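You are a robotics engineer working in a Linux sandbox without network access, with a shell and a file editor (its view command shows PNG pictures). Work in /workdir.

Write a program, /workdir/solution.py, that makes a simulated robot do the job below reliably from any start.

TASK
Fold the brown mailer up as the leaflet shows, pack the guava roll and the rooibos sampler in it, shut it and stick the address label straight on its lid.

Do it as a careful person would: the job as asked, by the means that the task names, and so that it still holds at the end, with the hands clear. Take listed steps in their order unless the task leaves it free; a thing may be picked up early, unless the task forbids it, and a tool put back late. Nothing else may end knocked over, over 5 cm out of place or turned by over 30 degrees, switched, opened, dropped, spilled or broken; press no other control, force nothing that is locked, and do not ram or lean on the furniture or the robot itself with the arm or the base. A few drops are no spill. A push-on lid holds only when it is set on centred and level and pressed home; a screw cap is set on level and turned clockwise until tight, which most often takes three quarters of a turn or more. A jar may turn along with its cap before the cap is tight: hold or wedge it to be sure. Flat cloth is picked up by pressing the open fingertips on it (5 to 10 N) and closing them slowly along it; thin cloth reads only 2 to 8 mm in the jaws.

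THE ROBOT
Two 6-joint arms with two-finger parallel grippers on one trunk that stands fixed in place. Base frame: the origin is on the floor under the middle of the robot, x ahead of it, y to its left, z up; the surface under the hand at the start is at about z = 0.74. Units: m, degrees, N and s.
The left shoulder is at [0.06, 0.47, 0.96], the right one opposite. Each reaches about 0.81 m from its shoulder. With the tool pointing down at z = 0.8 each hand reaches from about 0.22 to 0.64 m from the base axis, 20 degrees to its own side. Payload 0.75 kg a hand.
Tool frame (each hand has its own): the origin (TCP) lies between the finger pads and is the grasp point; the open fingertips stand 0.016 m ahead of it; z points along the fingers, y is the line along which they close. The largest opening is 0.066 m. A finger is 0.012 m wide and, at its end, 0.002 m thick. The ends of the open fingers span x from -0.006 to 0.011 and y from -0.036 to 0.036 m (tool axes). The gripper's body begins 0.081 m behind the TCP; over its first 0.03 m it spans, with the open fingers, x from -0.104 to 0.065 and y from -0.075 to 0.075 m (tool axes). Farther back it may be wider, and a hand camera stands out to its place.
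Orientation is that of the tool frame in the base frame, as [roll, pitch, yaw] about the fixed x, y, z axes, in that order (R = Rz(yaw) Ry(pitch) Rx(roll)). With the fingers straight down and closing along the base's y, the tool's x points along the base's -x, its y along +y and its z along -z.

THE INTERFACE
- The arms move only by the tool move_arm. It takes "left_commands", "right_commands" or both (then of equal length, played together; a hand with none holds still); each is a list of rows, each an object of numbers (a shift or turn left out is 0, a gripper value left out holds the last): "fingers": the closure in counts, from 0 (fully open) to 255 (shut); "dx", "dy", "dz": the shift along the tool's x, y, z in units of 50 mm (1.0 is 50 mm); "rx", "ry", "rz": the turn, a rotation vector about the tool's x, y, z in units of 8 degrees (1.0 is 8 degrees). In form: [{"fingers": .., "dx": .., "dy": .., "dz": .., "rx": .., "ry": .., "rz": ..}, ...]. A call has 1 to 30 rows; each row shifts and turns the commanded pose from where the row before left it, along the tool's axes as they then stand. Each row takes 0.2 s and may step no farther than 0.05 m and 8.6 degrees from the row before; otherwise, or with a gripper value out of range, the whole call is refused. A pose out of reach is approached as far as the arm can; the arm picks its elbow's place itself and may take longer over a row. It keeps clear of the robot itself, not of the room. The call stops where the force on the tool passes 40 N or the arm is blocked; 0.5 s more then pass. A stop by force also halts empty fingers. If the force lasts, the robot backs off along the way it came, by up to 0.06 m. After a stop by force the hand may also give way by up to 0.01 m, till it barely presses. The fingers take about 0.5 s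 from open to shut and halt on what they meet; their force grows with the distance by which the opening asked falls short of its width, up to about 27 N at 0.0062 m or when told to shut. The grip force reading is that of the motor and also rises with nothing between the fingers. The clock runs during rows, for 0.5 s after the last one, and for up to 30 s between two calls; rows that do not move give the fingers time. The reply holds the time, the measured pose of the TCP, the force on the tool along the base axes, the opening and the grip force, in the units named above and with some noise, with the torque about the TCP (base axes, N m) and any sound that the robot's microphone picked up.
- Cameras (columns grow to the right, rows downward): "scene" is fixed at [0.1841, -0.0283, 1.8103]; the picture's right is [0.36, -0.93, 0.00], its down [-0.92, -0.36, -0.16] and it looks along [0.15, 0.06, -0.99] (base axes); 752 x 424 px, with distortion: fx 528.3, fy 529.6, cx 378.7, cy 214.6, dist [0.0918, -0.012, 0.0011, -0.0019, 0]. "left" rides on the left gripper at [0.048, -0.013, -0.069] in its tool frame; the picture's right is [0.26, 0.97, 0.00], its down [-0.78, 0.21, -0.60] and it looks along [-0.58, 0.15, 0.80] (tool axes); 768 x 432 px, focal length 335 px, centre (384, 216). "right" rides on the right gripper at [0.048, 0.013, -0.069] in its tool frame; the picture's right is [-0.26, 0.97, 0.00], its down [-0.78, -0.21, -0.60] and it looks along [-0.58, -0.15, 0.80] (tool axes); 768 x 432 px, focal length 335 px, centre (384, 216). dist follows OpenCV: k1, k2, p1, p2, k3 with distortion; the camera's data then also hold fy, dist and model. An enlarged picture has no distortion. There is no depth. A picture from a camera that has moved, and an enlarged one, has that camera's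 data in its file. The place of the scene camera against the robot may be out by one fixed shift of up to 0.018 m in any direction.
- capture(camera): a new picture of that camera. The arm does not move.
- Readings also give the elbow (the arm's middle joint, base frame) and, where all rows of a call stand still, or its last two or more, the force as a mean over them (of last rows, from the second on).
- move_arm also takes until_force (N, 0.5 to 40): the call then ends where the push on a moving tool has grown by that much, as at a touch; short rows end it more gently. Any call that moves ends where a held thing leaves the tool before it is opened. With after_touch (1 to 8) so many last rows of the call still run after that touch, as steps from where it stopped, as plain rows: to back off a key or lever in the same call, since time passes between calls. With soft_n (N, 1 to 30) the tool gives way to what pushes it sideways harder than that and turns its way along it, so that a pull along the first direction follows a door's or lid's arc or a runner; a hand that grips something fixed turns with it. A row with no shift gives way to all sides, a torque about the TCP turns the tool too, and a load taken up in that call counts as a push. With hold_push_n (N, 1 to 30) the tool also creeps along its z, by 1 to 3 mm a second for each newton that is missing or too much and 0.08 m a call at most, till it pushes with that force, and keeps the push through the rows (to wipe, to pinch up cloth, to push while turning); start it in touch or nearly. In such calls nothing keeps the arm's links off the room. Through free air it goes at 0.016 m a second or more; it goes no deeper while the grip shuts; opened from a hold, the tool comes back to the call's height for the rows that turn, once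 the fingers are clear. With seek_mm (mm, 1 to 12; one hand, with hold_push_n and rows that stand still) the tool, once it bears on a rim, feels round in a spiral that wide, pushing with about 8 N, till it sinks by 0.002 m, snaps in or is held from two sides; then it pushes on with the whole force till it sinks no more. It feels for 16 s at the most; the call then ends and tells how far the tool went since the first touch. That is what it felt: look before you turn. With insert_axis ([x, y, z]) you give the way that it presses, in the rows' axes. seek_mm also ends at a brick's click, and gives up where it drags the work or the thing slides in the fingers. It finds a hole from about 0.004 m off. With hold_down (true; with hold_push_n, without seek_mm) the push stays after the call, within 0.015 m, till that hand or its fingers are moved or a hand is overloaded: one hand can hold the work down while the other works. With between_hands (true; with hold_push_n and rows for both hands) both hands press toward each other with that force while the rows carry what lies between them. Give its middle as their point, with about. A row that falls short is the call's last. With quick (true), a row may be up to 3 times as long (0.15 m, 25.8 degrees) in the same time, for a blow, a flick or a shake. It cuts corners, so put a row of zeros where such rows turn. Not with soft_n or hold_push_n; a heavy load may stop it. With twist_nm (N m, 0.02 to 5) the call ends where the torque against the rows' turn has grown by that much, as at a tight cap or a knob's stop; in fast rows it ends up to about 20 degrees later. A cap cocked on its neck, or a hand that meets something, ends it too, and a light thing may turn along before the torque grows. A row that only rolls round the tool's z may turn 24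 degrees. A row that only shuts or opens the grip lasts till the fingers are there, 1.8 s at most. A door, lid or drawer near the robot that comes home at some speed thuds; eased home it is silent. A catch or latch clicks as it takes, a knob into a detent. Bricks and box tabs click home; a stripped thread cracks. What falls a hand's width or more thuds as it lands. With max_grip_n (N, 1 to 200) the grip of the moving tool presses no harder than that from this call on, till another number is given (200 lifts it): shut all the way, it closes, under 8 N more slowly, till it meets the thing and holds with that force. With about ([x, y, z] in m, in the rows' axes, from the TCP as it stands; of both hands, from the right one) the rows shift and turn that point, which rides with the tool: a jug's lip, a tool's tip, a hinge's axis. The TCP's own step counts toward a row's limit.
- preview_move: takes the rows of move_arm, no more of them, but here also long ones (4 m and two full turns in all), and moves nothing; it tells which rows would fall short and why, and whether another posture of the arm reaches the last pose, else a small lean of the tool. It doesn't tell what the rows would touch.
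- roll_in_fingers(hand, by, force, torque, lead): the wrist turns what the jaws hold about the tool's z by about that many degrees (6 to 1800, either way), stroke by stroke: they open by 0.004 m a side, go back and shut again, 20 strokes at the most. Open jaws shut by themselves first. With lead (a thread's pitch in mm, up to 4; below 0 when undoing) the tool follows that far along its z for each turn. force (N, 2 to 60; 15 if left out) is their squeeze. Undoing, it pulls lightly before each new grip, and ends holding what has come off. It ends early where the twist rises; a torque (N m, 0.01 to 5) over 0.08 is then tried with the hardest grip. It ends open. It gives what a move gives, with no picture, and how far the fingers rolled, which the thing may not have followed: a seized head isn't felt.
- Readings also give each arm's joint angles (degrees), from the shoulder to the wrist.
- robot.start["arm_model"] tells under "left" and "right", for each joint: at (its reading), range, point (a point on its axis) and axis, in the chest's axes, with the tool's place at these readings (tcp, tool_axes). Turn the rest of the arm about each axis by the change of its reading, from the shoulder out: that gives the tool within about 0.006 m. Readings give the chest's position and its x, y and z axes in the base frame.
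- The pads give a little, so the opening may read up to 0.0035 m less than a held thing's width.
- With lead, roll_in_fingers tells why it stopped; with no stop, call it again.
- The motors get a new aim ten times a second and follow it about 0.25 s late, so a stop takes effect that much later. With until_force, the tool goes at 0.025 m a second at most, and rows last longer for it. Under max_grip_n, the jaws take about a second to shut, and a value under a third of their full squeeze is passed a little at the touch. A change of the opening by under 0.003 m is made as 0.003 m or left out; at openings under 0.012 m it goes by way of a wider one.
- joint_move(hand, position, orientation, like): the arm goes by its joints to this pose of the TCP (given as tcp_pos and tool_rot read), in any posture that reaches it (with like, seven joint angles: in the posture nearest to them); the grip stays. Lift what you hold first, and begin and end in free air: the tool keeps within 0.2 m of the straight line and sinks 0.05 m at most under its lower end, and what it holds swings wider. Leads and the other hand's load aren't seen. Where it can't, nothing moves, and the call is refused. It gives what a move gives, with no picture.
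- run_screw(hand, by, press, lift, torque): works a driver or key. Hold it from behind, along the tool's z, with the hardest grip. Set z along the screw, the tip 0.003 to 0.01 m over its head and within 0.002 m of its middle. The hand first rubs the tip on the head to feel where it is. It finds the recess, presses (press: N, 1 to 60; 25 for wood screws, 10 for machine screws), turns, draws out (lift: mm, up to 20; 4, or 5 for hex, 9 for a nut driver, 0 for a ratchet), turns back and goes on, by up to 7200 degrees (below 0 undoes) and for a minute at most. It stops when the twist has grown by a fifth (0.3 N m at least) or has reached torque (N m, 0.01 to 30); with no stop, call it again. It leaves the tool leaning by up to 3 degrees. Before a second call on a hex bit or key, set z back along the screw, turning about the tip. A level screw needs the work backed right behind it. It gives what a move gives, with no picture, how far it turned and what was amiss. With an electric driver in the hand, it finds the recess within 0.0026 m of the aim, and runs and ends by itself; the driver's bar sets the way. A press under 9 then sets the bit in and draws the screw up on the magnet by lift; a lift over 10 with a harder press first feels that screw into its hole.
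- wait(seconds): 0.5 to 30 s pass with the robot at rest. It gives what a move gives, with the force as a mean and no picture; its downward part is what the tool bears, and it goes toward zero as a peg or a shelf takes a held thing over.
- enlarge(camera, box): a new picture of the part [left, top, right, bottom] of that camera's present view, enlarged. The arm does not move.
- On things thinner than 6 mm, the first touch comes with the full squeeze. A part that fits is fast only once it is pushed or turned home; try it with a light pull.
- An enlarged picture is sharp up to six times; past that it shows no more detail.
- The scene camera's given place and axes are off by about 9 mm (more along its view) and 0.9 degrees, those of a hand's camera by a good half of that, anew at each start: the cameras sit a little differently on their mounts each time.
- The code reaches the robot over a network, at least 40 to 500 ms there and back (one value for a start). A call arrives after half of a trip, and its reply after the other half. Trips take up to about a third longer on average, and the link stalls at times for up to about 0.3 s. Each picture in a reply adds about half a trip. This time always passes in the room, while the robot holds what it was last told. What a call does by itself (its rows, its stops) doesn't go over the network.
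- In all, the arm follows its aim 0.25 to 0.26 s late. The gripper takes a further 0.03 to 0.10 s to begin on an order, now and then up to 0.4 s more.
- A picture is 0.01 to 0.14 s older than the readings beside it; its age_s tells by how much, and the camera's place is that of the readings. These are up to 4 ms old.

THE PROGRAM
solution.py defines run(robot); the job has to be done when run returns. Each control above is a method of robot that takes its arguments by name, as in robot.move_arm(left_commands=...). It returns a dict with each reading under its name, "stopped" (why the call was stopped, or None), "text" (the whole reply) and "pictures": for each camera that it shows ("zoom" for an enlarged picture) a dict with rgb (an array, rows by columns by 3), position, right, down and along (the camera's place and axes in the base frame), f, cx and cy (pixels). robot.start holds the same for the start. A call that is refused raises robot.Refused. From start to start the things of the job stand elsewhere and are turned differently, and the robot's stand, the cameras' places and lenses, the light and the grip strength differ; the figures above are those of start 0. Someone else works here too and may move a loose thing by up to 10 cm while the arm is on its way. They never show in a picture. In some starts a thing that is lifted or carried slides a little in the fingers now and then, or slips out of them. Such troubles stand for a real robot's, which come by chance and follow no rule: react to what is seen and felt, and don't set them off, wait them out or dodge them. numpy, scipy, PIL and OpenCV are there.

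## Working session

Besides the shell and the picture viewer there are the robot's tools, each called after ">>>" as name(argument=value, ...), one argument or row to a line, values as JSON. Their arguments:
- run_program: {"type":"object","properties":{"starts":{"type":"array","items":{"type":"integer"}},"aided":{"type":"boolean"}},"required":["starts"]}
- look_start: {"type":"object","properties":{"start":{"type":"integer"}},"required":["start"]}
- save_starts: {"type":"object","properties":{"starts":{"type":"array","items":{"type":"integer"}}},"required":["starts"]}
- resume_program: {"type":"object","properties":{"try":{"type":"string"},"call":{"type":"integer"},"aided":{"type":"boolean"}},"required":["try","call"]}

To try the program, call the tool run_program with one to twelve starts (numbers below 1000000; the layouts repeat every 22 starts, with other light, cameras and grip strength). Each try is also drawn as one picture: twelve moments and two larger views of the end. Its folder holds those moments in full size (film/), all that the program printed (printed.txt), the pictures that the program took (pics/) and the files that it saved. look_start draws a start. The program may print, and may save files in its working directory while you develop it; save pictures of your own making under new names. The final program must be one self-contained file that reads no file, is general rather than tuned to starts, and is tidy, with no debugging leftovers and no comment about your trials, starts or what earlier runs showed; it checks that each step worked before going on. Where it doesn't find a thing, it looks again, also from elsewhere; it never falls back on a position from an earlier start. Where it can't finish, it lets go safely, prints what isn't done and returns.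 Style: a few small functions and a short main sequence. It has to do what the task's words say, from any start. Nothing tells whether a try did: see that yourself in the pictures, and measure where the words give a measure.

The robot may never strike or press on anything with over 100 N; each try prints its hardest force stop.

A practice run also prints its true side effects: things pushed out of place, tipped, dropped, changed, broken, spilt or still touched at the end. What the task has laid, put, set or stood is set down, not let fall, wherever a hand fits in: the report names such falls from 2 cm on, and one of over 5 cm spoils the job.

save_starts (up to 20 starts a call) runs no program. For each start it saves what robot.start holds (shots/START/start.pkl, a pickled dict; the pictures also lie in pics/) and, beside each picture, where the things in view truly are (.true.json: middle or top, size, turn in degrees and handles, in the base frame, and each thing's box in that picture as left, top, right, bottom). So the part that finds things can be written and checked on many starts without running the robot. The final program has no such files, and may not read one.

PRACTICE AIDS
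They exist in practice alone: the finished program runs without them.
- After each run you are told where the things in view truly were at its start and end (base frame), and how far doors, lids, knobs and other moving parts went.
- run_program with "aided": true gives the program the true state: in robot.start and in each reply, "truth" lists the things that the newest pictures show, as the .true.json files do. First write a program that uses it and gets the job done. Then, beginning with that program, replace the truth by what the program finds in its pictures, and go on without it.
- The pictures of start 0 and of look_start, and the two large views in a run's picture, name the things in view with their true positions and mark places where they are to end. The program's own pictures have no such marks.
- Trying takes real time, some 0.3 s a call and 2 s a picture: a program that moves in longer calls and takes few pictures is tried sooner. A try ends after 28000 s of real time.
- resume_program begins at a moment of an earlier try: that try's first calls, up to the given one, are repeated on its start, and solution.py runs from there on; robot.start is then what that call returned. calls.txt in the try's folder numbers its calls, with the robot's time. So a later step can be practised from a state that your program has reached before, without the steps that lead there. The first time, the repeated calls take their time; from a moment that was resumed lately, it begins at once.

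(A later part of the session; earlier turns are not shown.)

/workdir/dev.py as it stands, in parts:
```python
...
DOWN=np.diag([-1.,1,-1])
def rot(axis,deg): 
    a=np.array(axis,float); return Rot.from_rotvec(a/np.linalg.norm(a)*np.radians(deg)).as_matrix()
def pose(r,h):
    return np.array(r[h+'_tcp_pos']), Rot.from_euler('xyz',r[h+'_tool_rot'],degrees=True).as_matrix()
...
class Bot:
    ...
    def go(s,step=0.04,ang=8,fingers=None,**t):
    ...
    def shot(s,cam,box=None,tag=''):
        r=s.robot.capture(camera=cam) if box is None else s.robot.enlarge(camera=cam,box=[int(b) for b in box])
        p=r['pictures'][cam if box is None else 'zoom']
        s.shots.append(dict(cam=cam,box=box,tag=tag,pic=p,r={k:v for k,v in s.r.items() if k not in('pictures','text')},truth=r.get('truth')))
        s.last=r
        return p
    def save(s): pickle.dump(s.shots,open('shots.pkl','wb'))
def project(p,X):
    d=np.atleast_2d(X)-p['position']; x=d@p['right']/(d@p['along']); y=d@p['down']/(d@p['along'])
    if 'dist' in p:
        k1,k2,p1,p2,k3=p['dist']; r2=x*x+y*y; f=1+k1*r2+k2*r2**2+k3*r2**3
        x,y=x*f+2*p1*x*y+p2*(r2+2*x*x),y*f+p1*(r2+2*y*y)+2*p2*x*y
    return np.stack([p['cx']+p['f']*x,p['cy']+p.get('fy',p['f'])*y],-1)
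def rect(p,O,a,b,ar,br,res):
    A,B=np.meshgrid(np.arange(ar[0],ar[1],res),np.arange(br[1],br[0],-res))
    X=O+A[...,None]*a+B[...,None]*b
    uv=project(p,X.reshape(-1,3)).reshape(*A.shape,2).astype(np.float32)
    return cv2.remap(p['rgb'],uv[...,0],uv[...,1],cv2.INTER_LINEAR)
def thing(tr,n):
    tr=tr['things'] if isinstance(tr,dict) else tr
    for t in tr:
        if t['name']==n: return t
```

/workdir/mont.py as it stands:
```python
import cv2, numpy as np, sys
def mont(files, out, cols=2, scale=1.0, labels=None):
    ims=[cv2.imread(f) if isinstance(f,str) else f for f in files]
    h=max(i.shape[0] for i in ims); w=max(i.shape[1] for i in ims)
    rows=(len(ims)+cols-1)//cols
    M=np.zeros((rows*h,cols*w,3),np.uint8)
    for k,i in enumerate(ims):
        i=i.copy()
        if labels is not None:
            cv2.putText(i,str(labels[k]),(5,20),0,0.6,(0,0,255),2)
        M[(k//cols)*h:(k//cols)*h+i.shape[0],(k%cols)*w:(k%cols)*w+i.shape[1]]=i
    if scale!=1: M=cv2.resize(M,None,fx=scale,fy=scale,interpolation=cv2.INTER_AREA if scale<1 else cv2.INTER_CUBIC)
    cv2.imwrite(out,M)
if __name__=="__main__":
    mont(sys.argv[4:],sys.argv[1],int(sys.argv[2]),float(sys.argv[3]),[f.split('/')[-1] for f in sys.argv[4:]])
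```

View /workdir/v/a.png

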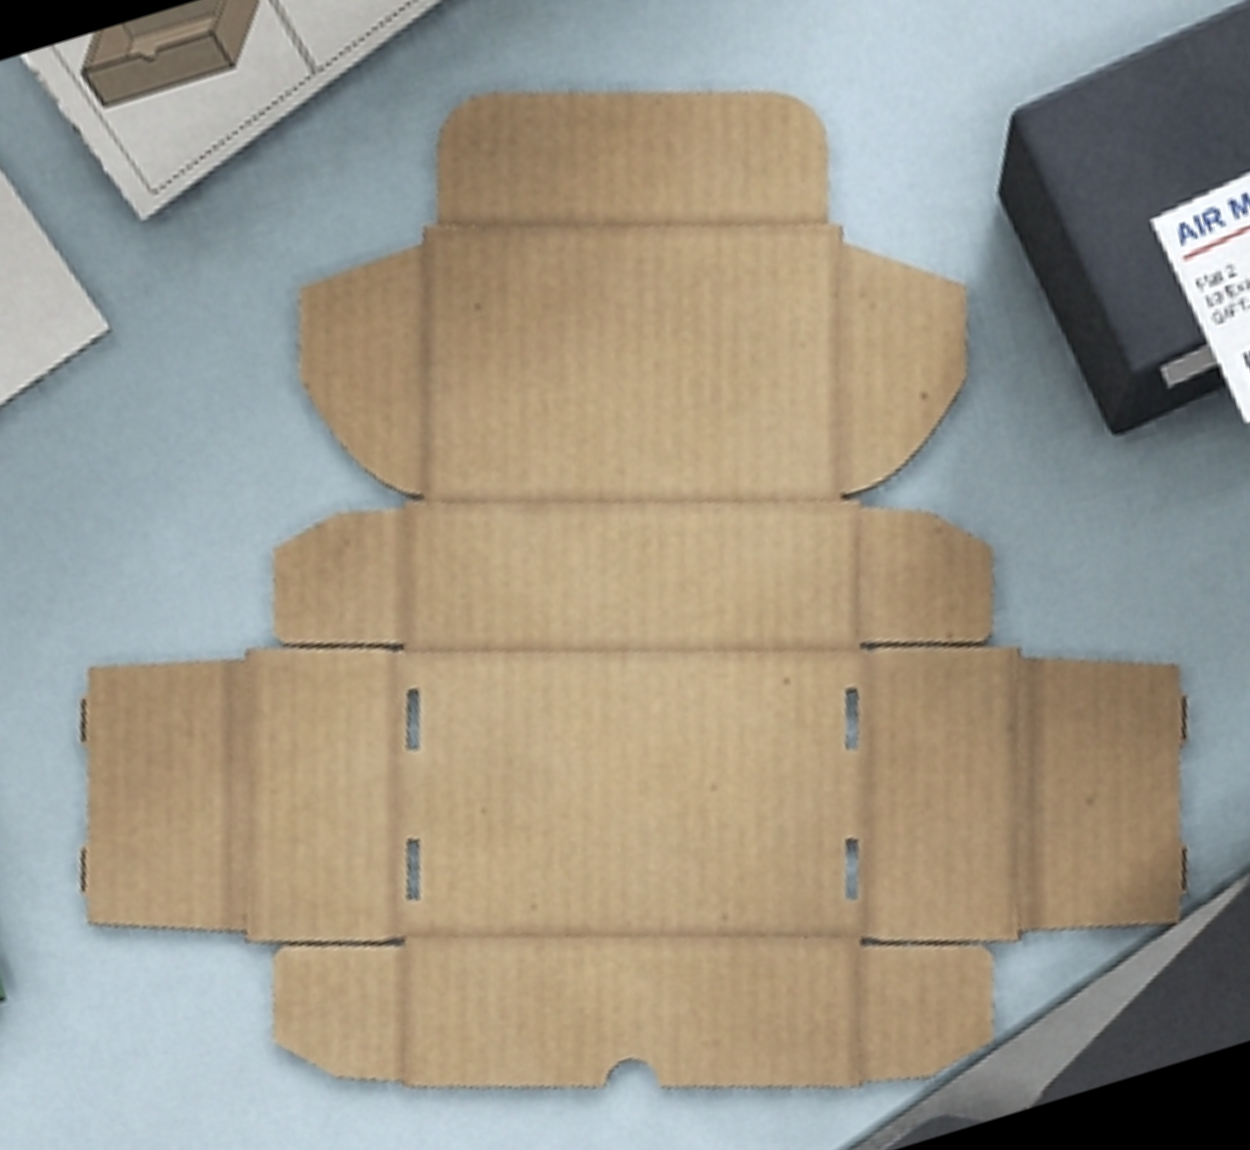

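View /workdir/v/b.png

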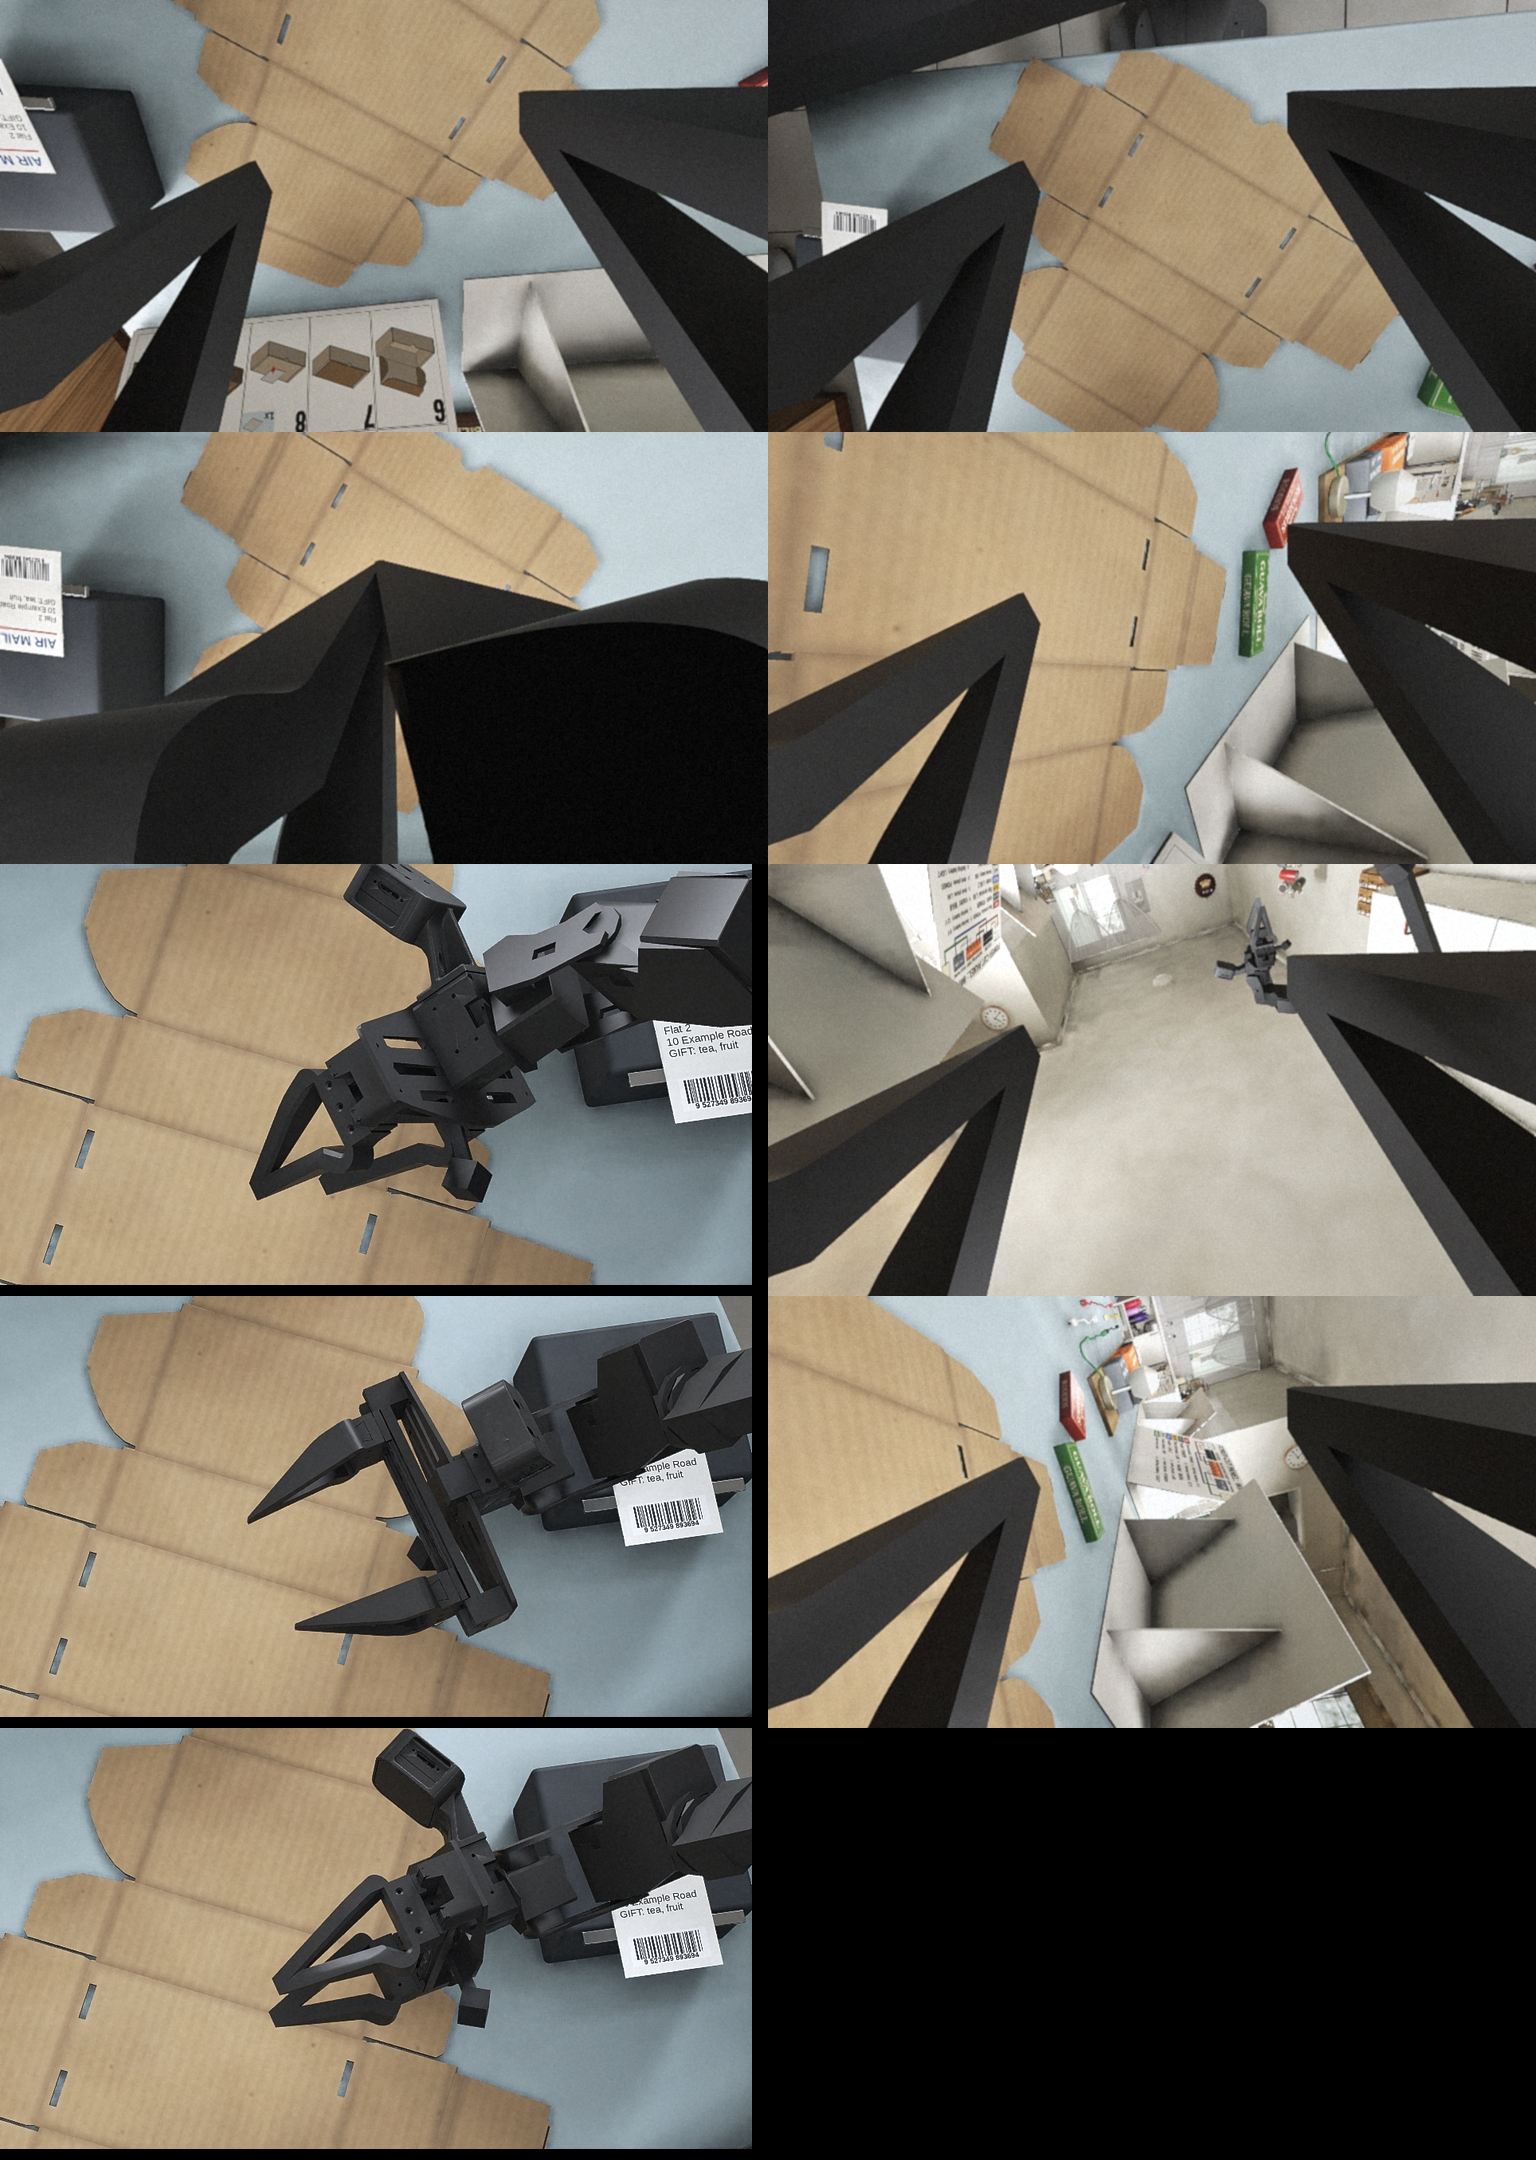

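```bash
cd /workdir; python3 - <<'E'
import json,numpy as np,collections
D=collections.defaultdict(list)
for i in range(22):
    T={}
    for c in ['scene','left','right']:
        for t in json.load(open(f'shots/{i}/pics/000_{c}.true.json'))['things']: T[t['name']]=t
    m=T['brown mailer']; c=np.array(m['centre']); 
    # refine yaw from parts
    y=np.radians(m['yaw']); u=np.array([np.cos(y),np.sin(y),0]); v=np.array([-u[1],u[0],0]); M=np.stack([u,v,[0,0,1]])
    for n,t in T.items():
        if n.startswith('brown mailer '):
            for k in('centre','pivot','top'):
                if k in t: D[n,k].append(M@(np.array(t[k])-c))
            for h in t.get('handles',[]): D[n,'h'].append(M@(np.array(h)-c))
    if 'label feeder' in T: print(i,T['label feeder'],T['address label']['centre'])
for k in sorted(D): print(k,len(D[k]),np.round(np.mean(D[k],0)*1000,1))
E
python3 - <<'E'
import sys; sys.path.insert(0,'/workdir')
from dev import *
S=pickle.load(open('/workdir/runs/004_start11/shots.pkl','rb'))
c=np.array([0.374,-0.088,0.743]); y=np.radians(-135);u=np.array([np.cos(y),np.sin(y),0]); v=np.array([-u[1],u[0],0])
c=c+u*0.0032-v*0.0076
ims=[]
for k,ar,br in[(2,(0.06,0.24),(-0.13,0.13)),(4,(0.0,0.16),(0.10,0.29))]:
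    im=rect(S[k]['pic'],c,u,v,ar,br,0.00025).copy()
    for a in np.arange(np.ceil(ar[0]*100),ar[1]*100):
        x=int((a/100-ar[0])/0.00025); cv2.line(im,(x,0),(x,8),(255,0,0),1); cv2.putText(im,str(int(a)),(x-8,22),0,0.4,(255,0,0),1)
    for a in np.arange(np.ceil(br[0]*100),br[1]*100):
        x=int((br[1]-a/100)/0.00025); cv2.line(im,(0,x),(8,x),(255,0,0),1); cv2.putText(im,str(int(a)),(10,x+4),0,0.4,(255,0,0),1)
    ims.append(im[...,::-1])
from mont import mont
mont(ims,'/workdir/v/a.png',2)
E
```

```text
8 {'name': 'label feeder', 'centre': [0.356, -0.415, 0.777], 'size': [0.12, 0.118, 0.075], 'yaw': -103.0, 'tilt': 0, 'foot_top_z': [0.74, 0.815], 'box': [34, 2, 269, 167]} [0.316, -0.405, 0.815]
11 {'name': 'label feeder', 'centre': [0.365, -0.395, 0.777], 'size': [0.12, 0.118, 0.075], 'yaw': -110.0, 'tilt': 0, 'foot_top_z': [0.74, 0.815], 'box': [34, 0, 290, 162]} [0.325, -0.38, 0.815]
12 {'name': 'label feeder', 'centre': [0.336, -0.454, 0.777], 'size': [0.12, 0.118, 0.075], 'yaw': -99.0, 'tilt': 0, 'foot_top_z': [0.74, 0.815], 'box': [30, 0, 284, 128]} [0.295, -0.448, 0.815]
15 {'name': 'label feeder', 'centre': [0.374, -0.452, 0.777], 'size': [0.12, 0.118, 0.075], 'yaw': -70.0, 'tilt': 0, 'foot_top_z': [0.74, 0.815], 'box': [83, 16, 291, 198]} [0.334, -0.467, 0.815]
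18 {'name': 'label feeder', 'centre': [0.399, -0.395, 0.777], 'size': [0.12, 0.118, 0.075], 'yaw': -74.0, 'tilt': 0, 'foot_top_z': [0.74, 0.815], 'box': [99, 7, 327, 208]} [0.358, -0.407, 0.815]
20 {'name': 'label feeder', 'centre': [0.398, -0.34, 0.777], 'size': [0.12, 0.118, 0.075], 'yaw': -92.0, 'tilt': 0, 'foot_top_z': [0.74, 0.815], 'box': [67, 117, 255, 256]} [0.356, -0.339, 0.815]
('brown mailer back wall', 'centre') 20 [ 0.  86.2  0. ]
('brown mailer back wall', 'pivot') 20 [-0.  56.7  0. ]
('brown mailer front wall', 'centre') 12 [  0.2 -85.7   0. ]
('brown mailer front wall', 'pivot') 12 [  0.1 -56.5   0. ]
('brown mailer inside', 'top') 22 [0.1 4.  2. ]
('brown mailer left back ear', 'centre') 11 [-115.    84.4    0. ]
('brown mailer left back ear', 'h') 11 [-134.5   80.4    0. ]
('brown mailer left back ear', 'pivot') 11 [-89.8  86.4   0. ]
('brown mailer left front ear', 'centre') 13 [-114.6  -84.6    0. ]
('brown mailer left front ear', 'h') 13 [-134.3  -80.8    0. ]
('brown mailer left front ear', 'pivot') 13 [-89.7 -86.8   0. ]
('brown mailer left inner wall', 'centre') 16 [-188.    -0.3    0. ]
('brown mailer left inner wall', 'h') 16 [-209.2   -0.5    0. ]
('brown mailer left inner wall', 'pivot') 16 [-159.    -0.3    0. ]
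('brown mailer left lid wing', 'centre') 5 [-104.   171.1    0. ]
('brown mailer left lid wing', 'h') 5 [-124.4  182.7    0. ]
('brown mailer left lid wing', 'pivot') 5 [-82.1 168.5   0. ]
('brown mailer left outer wall', 'centre') 16 [-1.229e+02 -1.000e-01  0.000e+00]
('brown mailer left outer wall', 'pivot') 16 [-93.2  -0.    0. ]
('brown mailer left wall top', 'centre') 15 [-155.7   -0.3    0. ]
('brown mailer left wall top', 'pivot') 15 [-152.2   -0.3    0. ]
('brown mailer lid', 'centre') 11 [  0.3 170.7   0. ]
('brown mailer lid', 'pivot') 11 [  0.3 115.6   0. ]
('brown mailer right back ear', 'centre') 21 [114.9  84.7   0. ]
('brown mailer right back ear', 'h') 21 [134.5  80.7   0. ]
('brown mailer right back ear', 'pivot') 21 [89.9 86.8  0. ]
('brown mailer right front ear', 'centre') 15 [114.8 -84.7   0. ]
('brown mailer right front ear', 'h') 15 [134.3 -80.8   0. ]
('brown mailer right front ear', 'pivot') 15 [ 90.  -86.7   0. ]
('brown mailer right inner wall', 'centre') 16 [ 1.882e+02 -1.000e-01  0.000e+00]
('brown mailer right inner wall', 'h') 16 [209.4  -0.3   0. ]
('brown mailer right inner wall', 'pivot') 16 [ 1.592e+02 -1.000e-01  0.000e+00]
('brown mailer right lid wing', 'centre') 15 [103.8 171.4   0. ]
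('brown mailer right lid wing', 'h') 15 [124.2 182.9   0. ]
('brown mailer right lid wing', 'pivot') 15 [ 82.4 168.9   0. ]
('brown mailer right outer wall', 'centre') 21 [123.    0.2   0. ]
('brown mailer right outer wall', 'pivot') 21 [93.3  0.2  0. ]
('brown mailer right wall top', 'centre') 20 [1.56e+02 1.00e-01 0.00e+00]
('brown mailer right wall top', 'pivot') 20 [1.524e+02 1.000e-01 0.000e+00]
('brown mailer tuck flap', 'centre') 6 [-1.000e-01  2.512e+02  0.000e+00]
('brown mailer tuck flap', 'h') 6 [-2.000e-01  2.691e+02  0.000e+00]
('brown mailer tuck flap', 'pivot') 6 [-2.000e-01  2.251e+02  0.000e+00]
```

View /workdir/v/a.png

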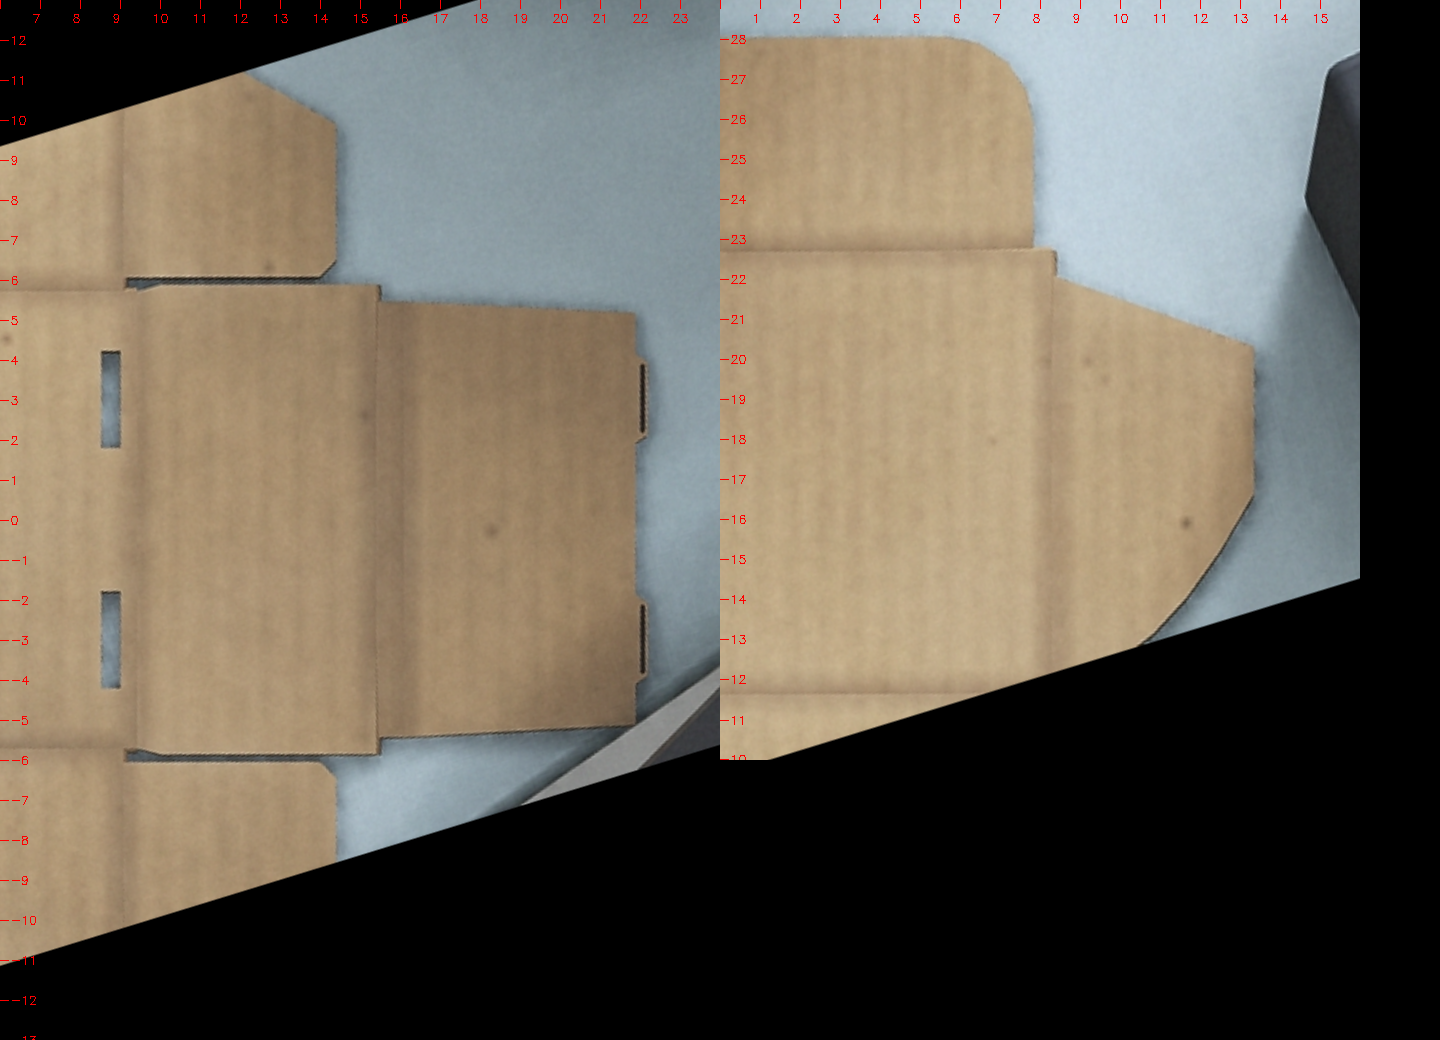

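```bash
cd /workdir
cat > model.py <<'E'
import numpy as np, cv2
from scipy.spatial.transform import Rotation as Rot
from scipy.ndimage import map_coordinates
from dev import project, rot
def mirror(h): return h+[(-a,b) for a,b in h[::-1]]
HALF=[(0,-105.5),(6,-107),(10,-111),(11,-115.8),(91,-115.8),(91,-113.5),(120,-112),(143,-98),(143,-64),(139,-60.3),(100,-60.3),(100,-58.2),(153.7,-58.2),(153.7,-54.2),(217.3,-51.3),(217.3,-40),(220.3,-38.5),(220.3,-21),(217.3,-19.5),
 (217.3,19.5),(220.3,21),(220.3,38.5),(217.3,40),(217.3,51.3),(153.7,54.2),(153.7,58.2),(100,58.2),(100,60.3),(139,60.3),(143,64),(143,98),(120,112),(91,113.5),(91,116),(84,117),(94,120),(103,126),(113,135.5),(122.5,148.5),(132.3,165),(132.3,201.5),(83.3,218.8),(83.3,225.5),(77.5,225.5),(77.5,256.5),(75.8,264.8),(71.1,271.9),(64,276.6),(55.5,278.3),(0,278.3)]
OUT=np.array(mirror(HALF))/1000
SLOTS=[np.array([(su*84.4,sv*18),(su*84.4,sv*41.8),(su*89.2,sv*41.8),(su*89.2,sv*18)][::su*sv])/1000 for su in(1,-1) for sv in(1,-1)]
def samples(poly,step):
    P=[];N=[]
    for a,b in zip(poly,np.roll(poly,-1,0)):
        L=np.linalg.norm(b-a)
        if L<0.004: continue
        n=max(1,int(L/step)); t=(b-a)/L
        for k in range(n): P.append(a+(b-a)*(k+.5)/n); N.append([t[1],-t[0]])
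    return np.array(P),np.array(N)
def brownness(rgb):
    f=cv2.GaussianBlur(rgb.astype(np.float32),(0,0),0.7)
    return (f[...,0]-f[...,2])/(f.sum(-1)+30), f.sum(-1)/3
def moved(p,x,pivot):
    R=Rot.from_rotvec(x[3:]).as_matrix(); q=dict(p)
    q['position']=pivot+R@(p['position']-pivot)+x[:3]
    for k in('right','down','along'): q[k]=R@p[k]
    return q
def fit_cam(p,c,yaw,ranges=(30,20,12,8,5,3,3),draw=None):
    """camera pose from flat blank at c (top surface centre)"""
    B,V=brownness(p['rgb'])
    P,N=samples(OUT,0.005); k=~((abs(P[:,1])>0.057)&(abs(P[:,1])<0.0612)&(abs(P[:,0])<0.14)); P,N=P[k],N[k]
    n0=len(P)
    for s in SLOTS:
        a,b=samples(s,0.004); P=np.vstack([P,a]); N=np.vstack([N,b])
    M=rot([0,0,1],yaw); X0=c+P@M[:,:2].T; N3=N@M[:,:2].T
    p=dict(p)
    for rg in ranges:
        X=X0.copy(); X[:,2]-=0.003*(np.sum((p['position']-X)*N3,1)>0)
        q=project(p,X); n=project(p,X+N3*0.001)-q; t=project(p,X+np.cross([0,0,1],N3)*0.001)-q
        t/=np.linalg.norm(t,axis=1)[:,None]; n-=t*np.sum(n*t,1)[:,None]; n/=np.linalg.norm(n,axis=1)[:,None]
        s=np.arange(-rg,rg+.1,0.5); S=q[:,None]+s[None,:,None]*n[:,None]
        b=map_coordinates(B,[S[...,1]-.5,S[...,0]-.5],order=1,cval=np.nan); v=map_coordinates(V,[S[...,1]-.5,S[...,0]-.5],order=1,cval=0)
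        g=b[:,:-4]-b[:,4:]; g=np.where((np.minimum(v[:,:-4],v[:,4:])>60)&(b[:,4:]<0.04)&(b[:,:-4]>0.04),g,0); g=np.nan_to_num(g)
        j=g.argmax(1); ok=(g.max(1)>0.05)&((X-p['position'])@p['along']>0.03)
        if rg>6: ok[n0:]=False
        w=np.where(abs(np.arange(g.shape[1])-j[:,None])<=3,np.maximum(g,0)**2,0); off=(w*s[2:-2]).sum(1)/(w.sum(1)+1e-12)
        tgt=q+off[:,None]*n
        for it in range(3):
            q=project(p,X); r=np.sum((tgt-q)*n,1)[ok]
            J=np.stack([np.sum((project(moved(p,e*1e-5,p['position']),X)-q)*n,1)[ok]/1e-5 for e in np.eye(6)],1)
            W=1/(1+(r/(rg/4))**2)
            x=np.linalg.solve(J.T@(J*W[:,None])+np.diag([1e4]*3+[1e3]*3),J.T@(W*r))
            p=moved(p,x,p['position'])
    if draw is not None:
        im=p['rgb'][...,::-1].copy()
        for a,o in zip(project(p,X),ok): cv2.circle(im,(int(a[0]),int(a[1])),1,(0,255,0) if o else (0,0,255),-1)
        draw.append(im)
    return p,ok.sum(),np.median(abs(r))
def cam_R(p): return np.stack([p['right'],p['down'],p['along']],1)
# kinematics
SH={'left':np.array([0.06,0.47,0.96]),'right':np.array([0.06,-0.47,0.96])}
L1=np.hypot(0.3,0.05955); L2=0.3; L3=0.1997
def ik(h,p,R):
    w=p-R[:,2]*L3-SH[h]; az=np.arctan2(w[1],w[0]); r=np.hypot(w[0],w[1]); d=np.linalg.norm(w)
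    if d>L1+L2: return None
    el=np.arctan2(w[2],r); a1=el+np.arccos((L1*L1+d*d-L2*L2)/(2*L1*d)); a2=el-np.arccos((L2*L2+d*d-L1*L1)/(2*L2*d))
    e=np.array([np.cos(az),np.sin(az),0]); f=e*np.cos(a2)+[0,0,np.sin(a2)]; side=np.array([-e[1],e[0],0]); up=np.cross(f,side)
    z=R[:,2]; q5=np.arccos(np.clip(z@f,-1,1)); q4=np.arctan2(z@side,-z@up)
    ax=np.cross(f,z); ax/=np.linalg.norm(ax); q6=np.arctan2(np.cross(ax,R[:,1])@z,ax@R[:,1])
    return np.degrees([az,np.pi/2-a1-np.arctan2(0.05955,0.3),np.pi/2-np.arctan2(0.05955,0.3)*0-(np.pi/2-(a1-a2))+np.arctan2(0.05955,0.3),q4,q5,q6]),d
E
python3 - <<'E'
from dev import *
from model import *
from mont import mont
S=pickle.load(open('runs/004_start11/shots.pkl','rb'))
c=np.array([0.374,-0.088,0.743]); D=[]
for s in S:
    if s['cam']=='right' or s is S[0] or s is S[1]:
        p=s['pic']
        try: q,n,e=fit_cam(p,c,-135,draw=D)
        except Exception as ex: print(ex); continue
        dR=cam_R(q)@cam_R(p).T
        tp,tR=pose(s['r'],'right')
        tip=q['position']+dR@(tp-p['position'])
        print(s['cam'],n,round(e,2),'dpos',np.round((q['position']-p['position'])*1000,1),'drot',np.round(Rot.from_matrix(dR).as_rotvec(degrees=True),2),'dtcp',np.round((tip-tp)*1000,1))
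        print('   ',np.round(ik('right',tp,tR)[0],1),s['r']['right_joint angles'],np.round(tR.T@(p['position']-tp),4))
mont(D[1:5],'v/a.png',2)
E
```

```text
scene 321 0.22 dpos [  7.8 -15.1  -1. ] drot [ 0.66 -0.03  0.01] dtcp [ 8.4 -6.4 -7.9]
    [-34.7 -23.9 116.6   0.6  88.2 -35. ] [-34.6, -23.9, 0.0, 116.5, 0.6, 88.3, -34.9] [ 0.0535  0.6127 -0.7357]
scene 348 0.22 dpos [  7.6 -18.4  -4. ] drot [ 0.8  -0.08  0.03] dtcp [  9.   -7.8 -12.2]
    [-34.7 -23.9 116.6   0.6  88.2 -35. ] [-34.6, -23.9, 0.0, 116.5, 0.6, 88.3, -34.9] [ 0.0535  0.6127 -0.7357]
right 186 0.26 dpos [ 15.5 -14.8  -1.7] drot [ 2.16  4.75 -1.56] dtcp [  9.2 -13.3  -5.9]
    [50.3 27.7 63.2 -0.1 89.  50.2] [50.3, 27.7, 0.0, 63.2, 0.0, 89.1, 50.2] [ 0.0479  0.0143 -0.0697]
right 245 0.26 dpos [ 15.  -14.5  -0.5] drot [ 2.05  4.66 -1.09] dtcp [  7.9 -11.7  -1.8]
    [ 47.8  34.   56.3  18.3 106.   50. ] [47.7, 34.0, 0.0, 56.3, 18.4, 106.0, 50.0] [ 0.0483  0.0134 -0.0699]
right 142 0.26 dpos [ 14.6 -17.3 -10.3] drot [0.43 5.82 0.58] dtcp [  6.2 -16.6 -11.7]
    [ 42.6  55.8  16.1  20.1 122.1  51.8] [42.6, 55.9, 0.0, 15.9, 20.1, 122.2, 51.8] [ 0.0478  0.0137 -0.0693]
right 133 0.23 dpos [25.4 -2.6  1.6] drot [ 4.02  2.96 -3.83] dtcp [25.7 -2.   2.4]
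    [ 32.5  18.8 122.8  82.5  40.9 -36.6] [32.5, 18.8, 0.0, 122.9, 82.5, 41.0, -36.7] [ 0.0484  0.0128 -0.0698]
right 0 nan dpos [0. 0. 0.] drot [-0.  0. -0.] dtcp [ 0.  0. -0.]
    [  25.2   38.1  126.4  114.1   81.5 -166. ] [25.2, 38.1, 0.0, 126.4, 114.1, 81.4, -166.0] [ 0.0484  0.0132 -0.0694]
right 42 0.87 dpos [ 17.9 -52.6 -27. ] drot [ 8.65 -3.55  4.9 ] dtcp [ 12.3 -47.2 -13.3]
    [ 25.1  35.9 126.7 113.5  80.6 -73.6] [25.1, 36.0, 0.0, 126.6, 113.4, 80.7, -73.7] [ 0.0479  0.0135 -0.07  ]
numpy/_core/fromnumeric.py:3860: RuntimeWarning: Mean of empty slice.
  return _methods._mean(a, axis=axis, dtype=dtype,
numpy/_core/_methods.py:144: RuntimeWarning: invalid value encountered in scalar divide
  ret = ret.dtype.type(ret / rcount)
```

View /workdir/v/a.png

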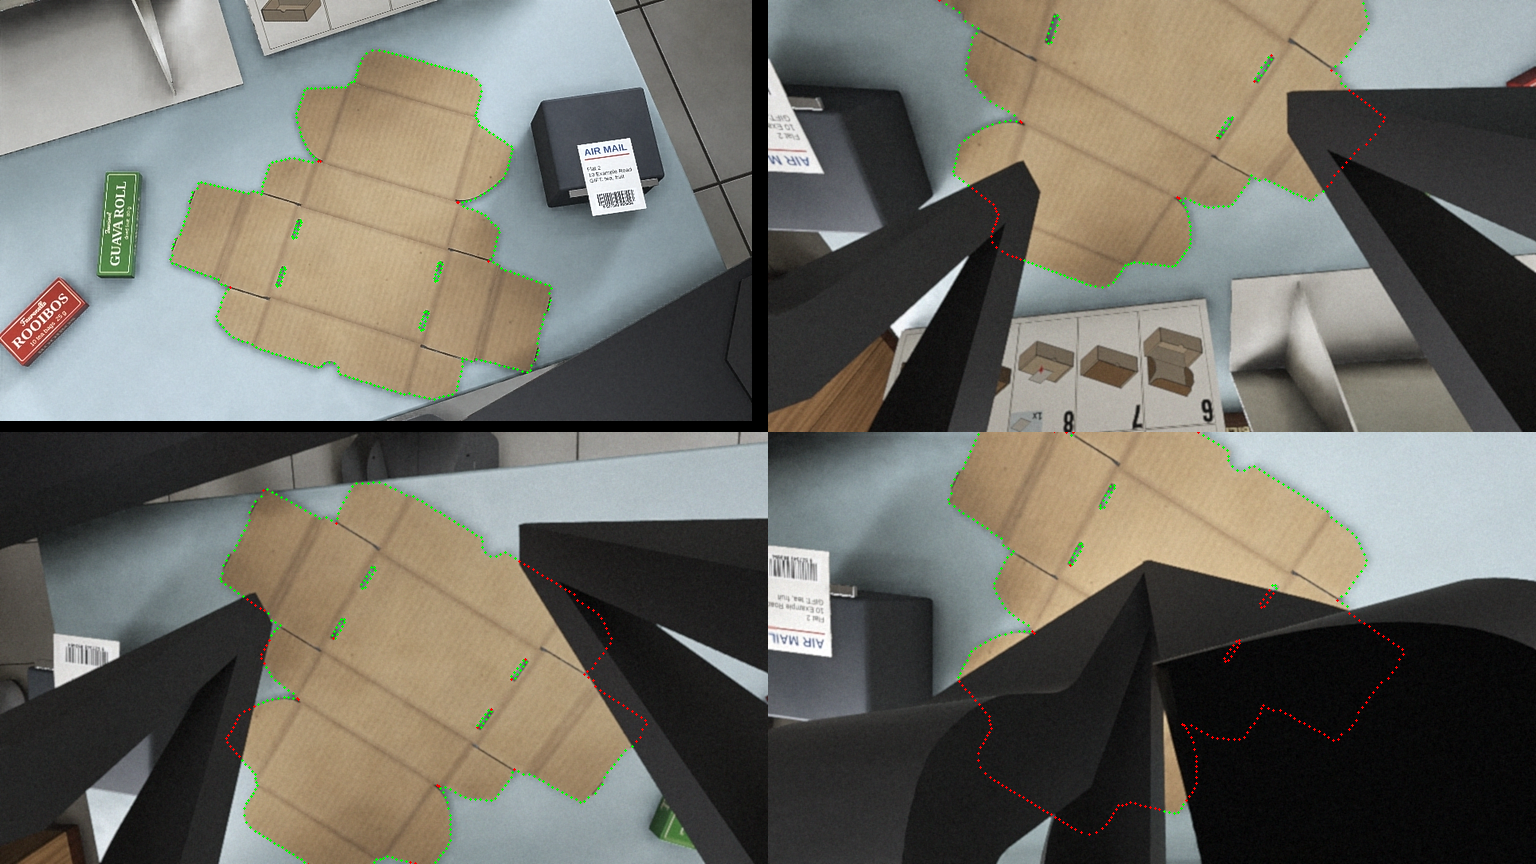

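```bash
cd /workdir; cat > solution.py <<'E'
import sys; sys.path.insert(0,'/workdir')
from dev import *
from model import *
CAM={'left':(np.array([0.048,-0.013,-0.069]),np.array([[0.26,0.97,0],[-0.78,0.21,-0.6],[-0.58,0.15,0.8]]).T),'right':(np.array([0.048,0.013,-0.069]),np.array([[-0.26,0.97,0],[-0.78,-0.21,-0.6],[-0.58,-0.15,0.8]]).T)}
def run(robot):
    b=Bot(robot); rng=np.random.default_rng(1)
    m=thing(robot.start['truth'],'brown mailer'); c=np.array(m['centre']); M=rot([0,0,1],m['yaw'])
    P,_=samples(OUT,0.01); X=c+P@M[:,:2].T
    park={'left':([0.25,0.55,1.05],DOWN),'right':([0.25,-0.55,1.05],DOWN)}
    b.go(**park); b.shot('scene')
    for h,sg in(('right',-1),('left',1)):
        n=0
        while n<28:
            p=np.array([rng.uniform(0.24,0.45),sg*rng.uniform(-0.1,0.22),rng.uniform(0.83,0.95)])
            az=rng.uniform(-70,40)*-sg*-1; tilt=rng.uniform(0,50)
            az=rng.uniform(30,130)*-sg
            R=rot([-np.sin(np.radians(az)),np.cos(np.radians(az)),0],-tilt)@rot([0,0,1],rng.uniform(-130,130))@DOWN
            k=ik(h,p,R)
            if k is None or k[1]>0.59 or abs(k[0][3])>110 or not 25<k[0][4]<115 or abs(k[0][5])>150: continue
            cp,cR=CAM[h]; cR=R@cR
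            q=project(dict(position=p+R@cp,right=cR[:,0],down=cR[:,1],along=cR[:,2],f=335,cx=384,cy=216),X)
            vis=(q[:,0]>0)&(q[:,0]<768)&(q[:,1]>0)&(q[:,1]<432)&((q[:,1]<120)|(abs(q[:,0]-384)<120))&((X-p-R@cp)@cR[:,2]>0.03)
            if vis.mean()<0.3: continue
            body=p+np.array([[x,y,-0.09] for x in(-0.1,0.065) for y in(-0.07,0.07)])@R.T
            if body[:,2].min()<0.80 or ((body[:,0]<0.21)&(body[:,2]<0.87)).any(): continue
            n+=1
            b.cmd[h]=pose(b.r,h) if np.linalg.norm(pose(b.r,h)[0]-b.cmd[h][0])>0.015 else b.cmd[h]
            q0=np.array(b.r[h+'_joint angles'])
            mid=(p+b.cmd[h][0])/2; 
            b.go(**{h:(p,R)}); b.r=robot.wait(seconds=0.5); b.shot(h,tag=(q0,p,R))
            if n%4==0:
                d=rng.normal(size=3)*0.012; d[2]=abs(d[2]); q0=np.array(b.r[h+'_joint angles'])
                b.go(**{h:(p+d,R)}); b.r=robot.wait(seconds=0.5); b.shot(h,tag=(q0,p+d,R))
        b.go(**{h:(b.cmd[h][0]+[0,sg*0.1,0.08],b.cmd[h][1])})
        b.go(**{h:park[h]})
    b.save()
E
```

```text
(no output)
```

>>> run_program(
  starts=[21,16],
  aided=true,
)

```text
start 21: the program ran to its end; ended at 266 s after 216 calls; force stops 0; side effects: none; picture: runs/005_start21/film.png
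truly, at the start (base frame, m): brown mailer middle [0.325, -0.013, 0.741], turned -91.0 degrees; guava roll middle [0.374, 0.287, 0.748], turned 177.0 degrees; brown mailer inside top [0.329, -0.013, 0.743], turned -91.0 degrees; rooibos sampler middle [0.407, 0.42, 0.749], turned 110.0 degrees; address label middle [0.282, -0.319, 0.815], turned -119.0 degrees; brown mailer right outer wall middle [0.322, -0.136, 0.741], turned to -0.0 degrees (shut 90.0, open 0.0); brown mailer back wall middle [0.411, -0.015, 0.741], turned to -0.0 degrees (shut 90.0, open 0.0); brown mailer right back ear middle [0.407, -0.13, 0.741], turned to 0.0 degrees (shut 90.0, open 0.0); brown mailer right wall top middle [0.322, -0.169, 0.741], turned to 0.0 degrees (shut 90.0, open 0.0); brown mailer front wall middle [0.239, -0.011, 0.741], turned to 0.0 degrees (shut 90.0, open 0.0); brown mailer right front ear middle [0.238, -0.126, 0.741], turned to -0.0 degrees (shut 90.0, open 0.0); brown mailer right inner wall middle [0.321, -0.201, 0.741], turned to 0.0 degrees (shut 90.0, open 0.0); brown mailer right lid wing middle [0.494, -0.12, 0.741], turned to 0.0 degrees (shut 90.0, open 0.0); brown mailer lid middle [0.496, -0.017, 0.741], turned to -0.0 degrees (shut 90.0, open 0.0); brown mailer left outer wall middle [0.328, 0.11, 0.741], turned to -0.0 degrees (shut 90.0, open 0.0); brown mailer left back ear middle [0.412, 0.1, 0.741], turned to 0.0 degrees (shut 90.0, open 0.0)
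truly, at the end (base frame, m): brown mailer middle [0.325, -0.013, 0.741], turned -91.0 degrees; guava roll middle [0.374, 0.287, 0.748], turned 177.0 degrees; brown mailer inside top [0.329, -0.013, 0.743], turned -91.0 degrees; rooibos sampler middle [0.407, 0.42, 0.749], turned 110.0 degrees; address label middle [0.282, -0.319, 0.815], turned -119.0 degrees; white plug middle [0.263, 0.526, 0.746], turned -177.0 degrees; blue plug middle [0.192, 0.551, 0.746], turned -177.0 degrees; label feeder middle [0.319, -0.34, 0.777], turned -119.0 degrees
truly, parts that move: brown mailer right outer wall turns from 90 (shut) to 0 (open) degrees: -0 at the start, -0 to -0 on the way, -0 at the end; brown mailer back wall turns from 90 (shut) to 0 (open) degrees: -0 at the start, -0 to -0 on the way, -0 at the end; brown mailer right back ear turns from 90 (shut) to 0 (open) degrees: 0 at the start, 0 to 0 on the way, 0 at the end; brown mailer right wall top turns from 90 (shut) to 0 (open) degrees: 0 at the start, 0 to 0 on the way, 0 at the end; brown mailer front wall turns from 90 (shut) to 0 (open) degrees: 0 at the start, 0 to 0 on the way, 0 at the end; brown mailer right front ear turns from 90 (shut) to 0 (open) degrees: -0 at the start, -0 to -0 on the way, -0 at the end; brown mailer right inner wall turns from 90 (shut) to 0 (open) degrees: 0 at the start, 0 to 0 on the way, 0 at the end; brown mailer right lid wing turns from 90 (shut) to 0 (open) degrees: 0 at the start, 0 to 0 on the way, 0 at the end

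start 16: the program ran to its end; ended at 280 s after 216 calls; force stops 0; side effects: none; picture: runs/005_start16/film.png
truly, at the start (base frame, m): brown mailer middle [0.317, -0.005, 0.741], turned -89.0 degrees; guava roll middle [0.37, 0.349, 0.748], turned 83.0 degrees; brown mailer inside top [0.321, -0.005, 0.743], turned -89.0 degrees; rooibos sampler middle [0.518, 0.34, 0.749], turned 93.0 degrees; address label middle [0.507, -0.332, 0.815], turned -92.0 degrees; brown mailer left inner wall middle [0.313, 0.183, 0.741], turned to 0.0 degrees (shut 90.0, open 0.0); brown mailer left wall top middle [0.313, 0.151, 0.741], turned to 0.0 degrees (shut 90.0, open 0.0); brown mailer left back ear middle [0.399, 0.112, 0.741], turned to 0.0 degrees (shut 90.0, open 0.0); brown mailer left outer wall middle [0.314, 0.118, 0.741], turned to -0.0 degrees (shut 90.0, open 0.0); brown mailer left lid wing middle [0.486, 0.103, 0.741], turned to 0.0 degrees (shut 90.0, open 0.0); brown mailer front wall middle [0.232, -0.007, 0.741], turned to 0.0 degrees (shut 90.0, open 0.0); brown mailer right front ear middle [0.236, -0.122, 0.741], turned to -0.0 degrees (shut 90.0, open 0.0); brown mailer right outer wall middle [0.32, -0.128, 0.741], turned to -0.0 degrees (shut 90.0, open 0.0); brown mailer right wall top middle [0.321, -0.161, 0.741], turned to 0.0 degrees (shut 90.0, open 0.0); dryer leaflet middle [0.691, 0.266, 0.873], turned 97.0 degrees; brown mailer back wall middle [0.404, -0.003, 0.741], turned to -0.0 degrees (shut 90.0, open 0.0)
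truly, at the end (base frame, m): brown mailer middle [0.317, -0.005, 0.741], turned -89.0 degrees; guava roll middle [0.37, 0.349, 0.748], turned 83.0 degrees; brown mailer inside top [0.321, -0.005, 0.743], turned -89.0 degrees; rooibos sampler middle [0.518, 0.34, 0.749], turned 93.0 degrees; address label middle [0.507, -0.332, 0.815], turned -92.0 degrees; white plug middle [0.246, 0.509, 0.746], turned -173.0 degrees; blue plug middle [0.173, 0.528, 0.746], turned -173.0 degrees; red plug middle [0.189, 0.693, 0.746], turned -173.0 degrees
truly, parts that move: brown mailer left inner wall turns from 90 (shut) to 0 (open) degrees: 0 at the start, 0 to 0 on the way, 0 at the end; brown mailer left wall top turns from 90 (shut) to 0 (open) degrees: 0 at the start, 0 to 0 on the way, 0 at the end; brown mailer left back ear turns from 90 (shut) to 0 (open) degrees: 0 at the start, 0 to 0 on the way, 0 at the end; brown mailer left outer wall turns from 90 (shut) to 0 (open) degrees: -0 at the start, -0 to -0 on the way, -0 at the end; brown mailer left lid wing turns from 90 (shut) to 0 (open) degrees: 0 at the start, 0 to 0 on the way, 0 at the end; brown mailer front wall turns from 90 (shut) to 0 (open) degrees: 0 at the start, 0 to 0 on the way, 0 at the end; brown mailer right front ear turns from 90 (shut) to 0 (open) degrees: -0 at the start, -0 to -0 on the way, -0 at the end; brown mailer right outer wall turns from 90 (shut) to 0 (open) degrees: -0 at the start, -0 to -0 on the way, -0 at the end
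```

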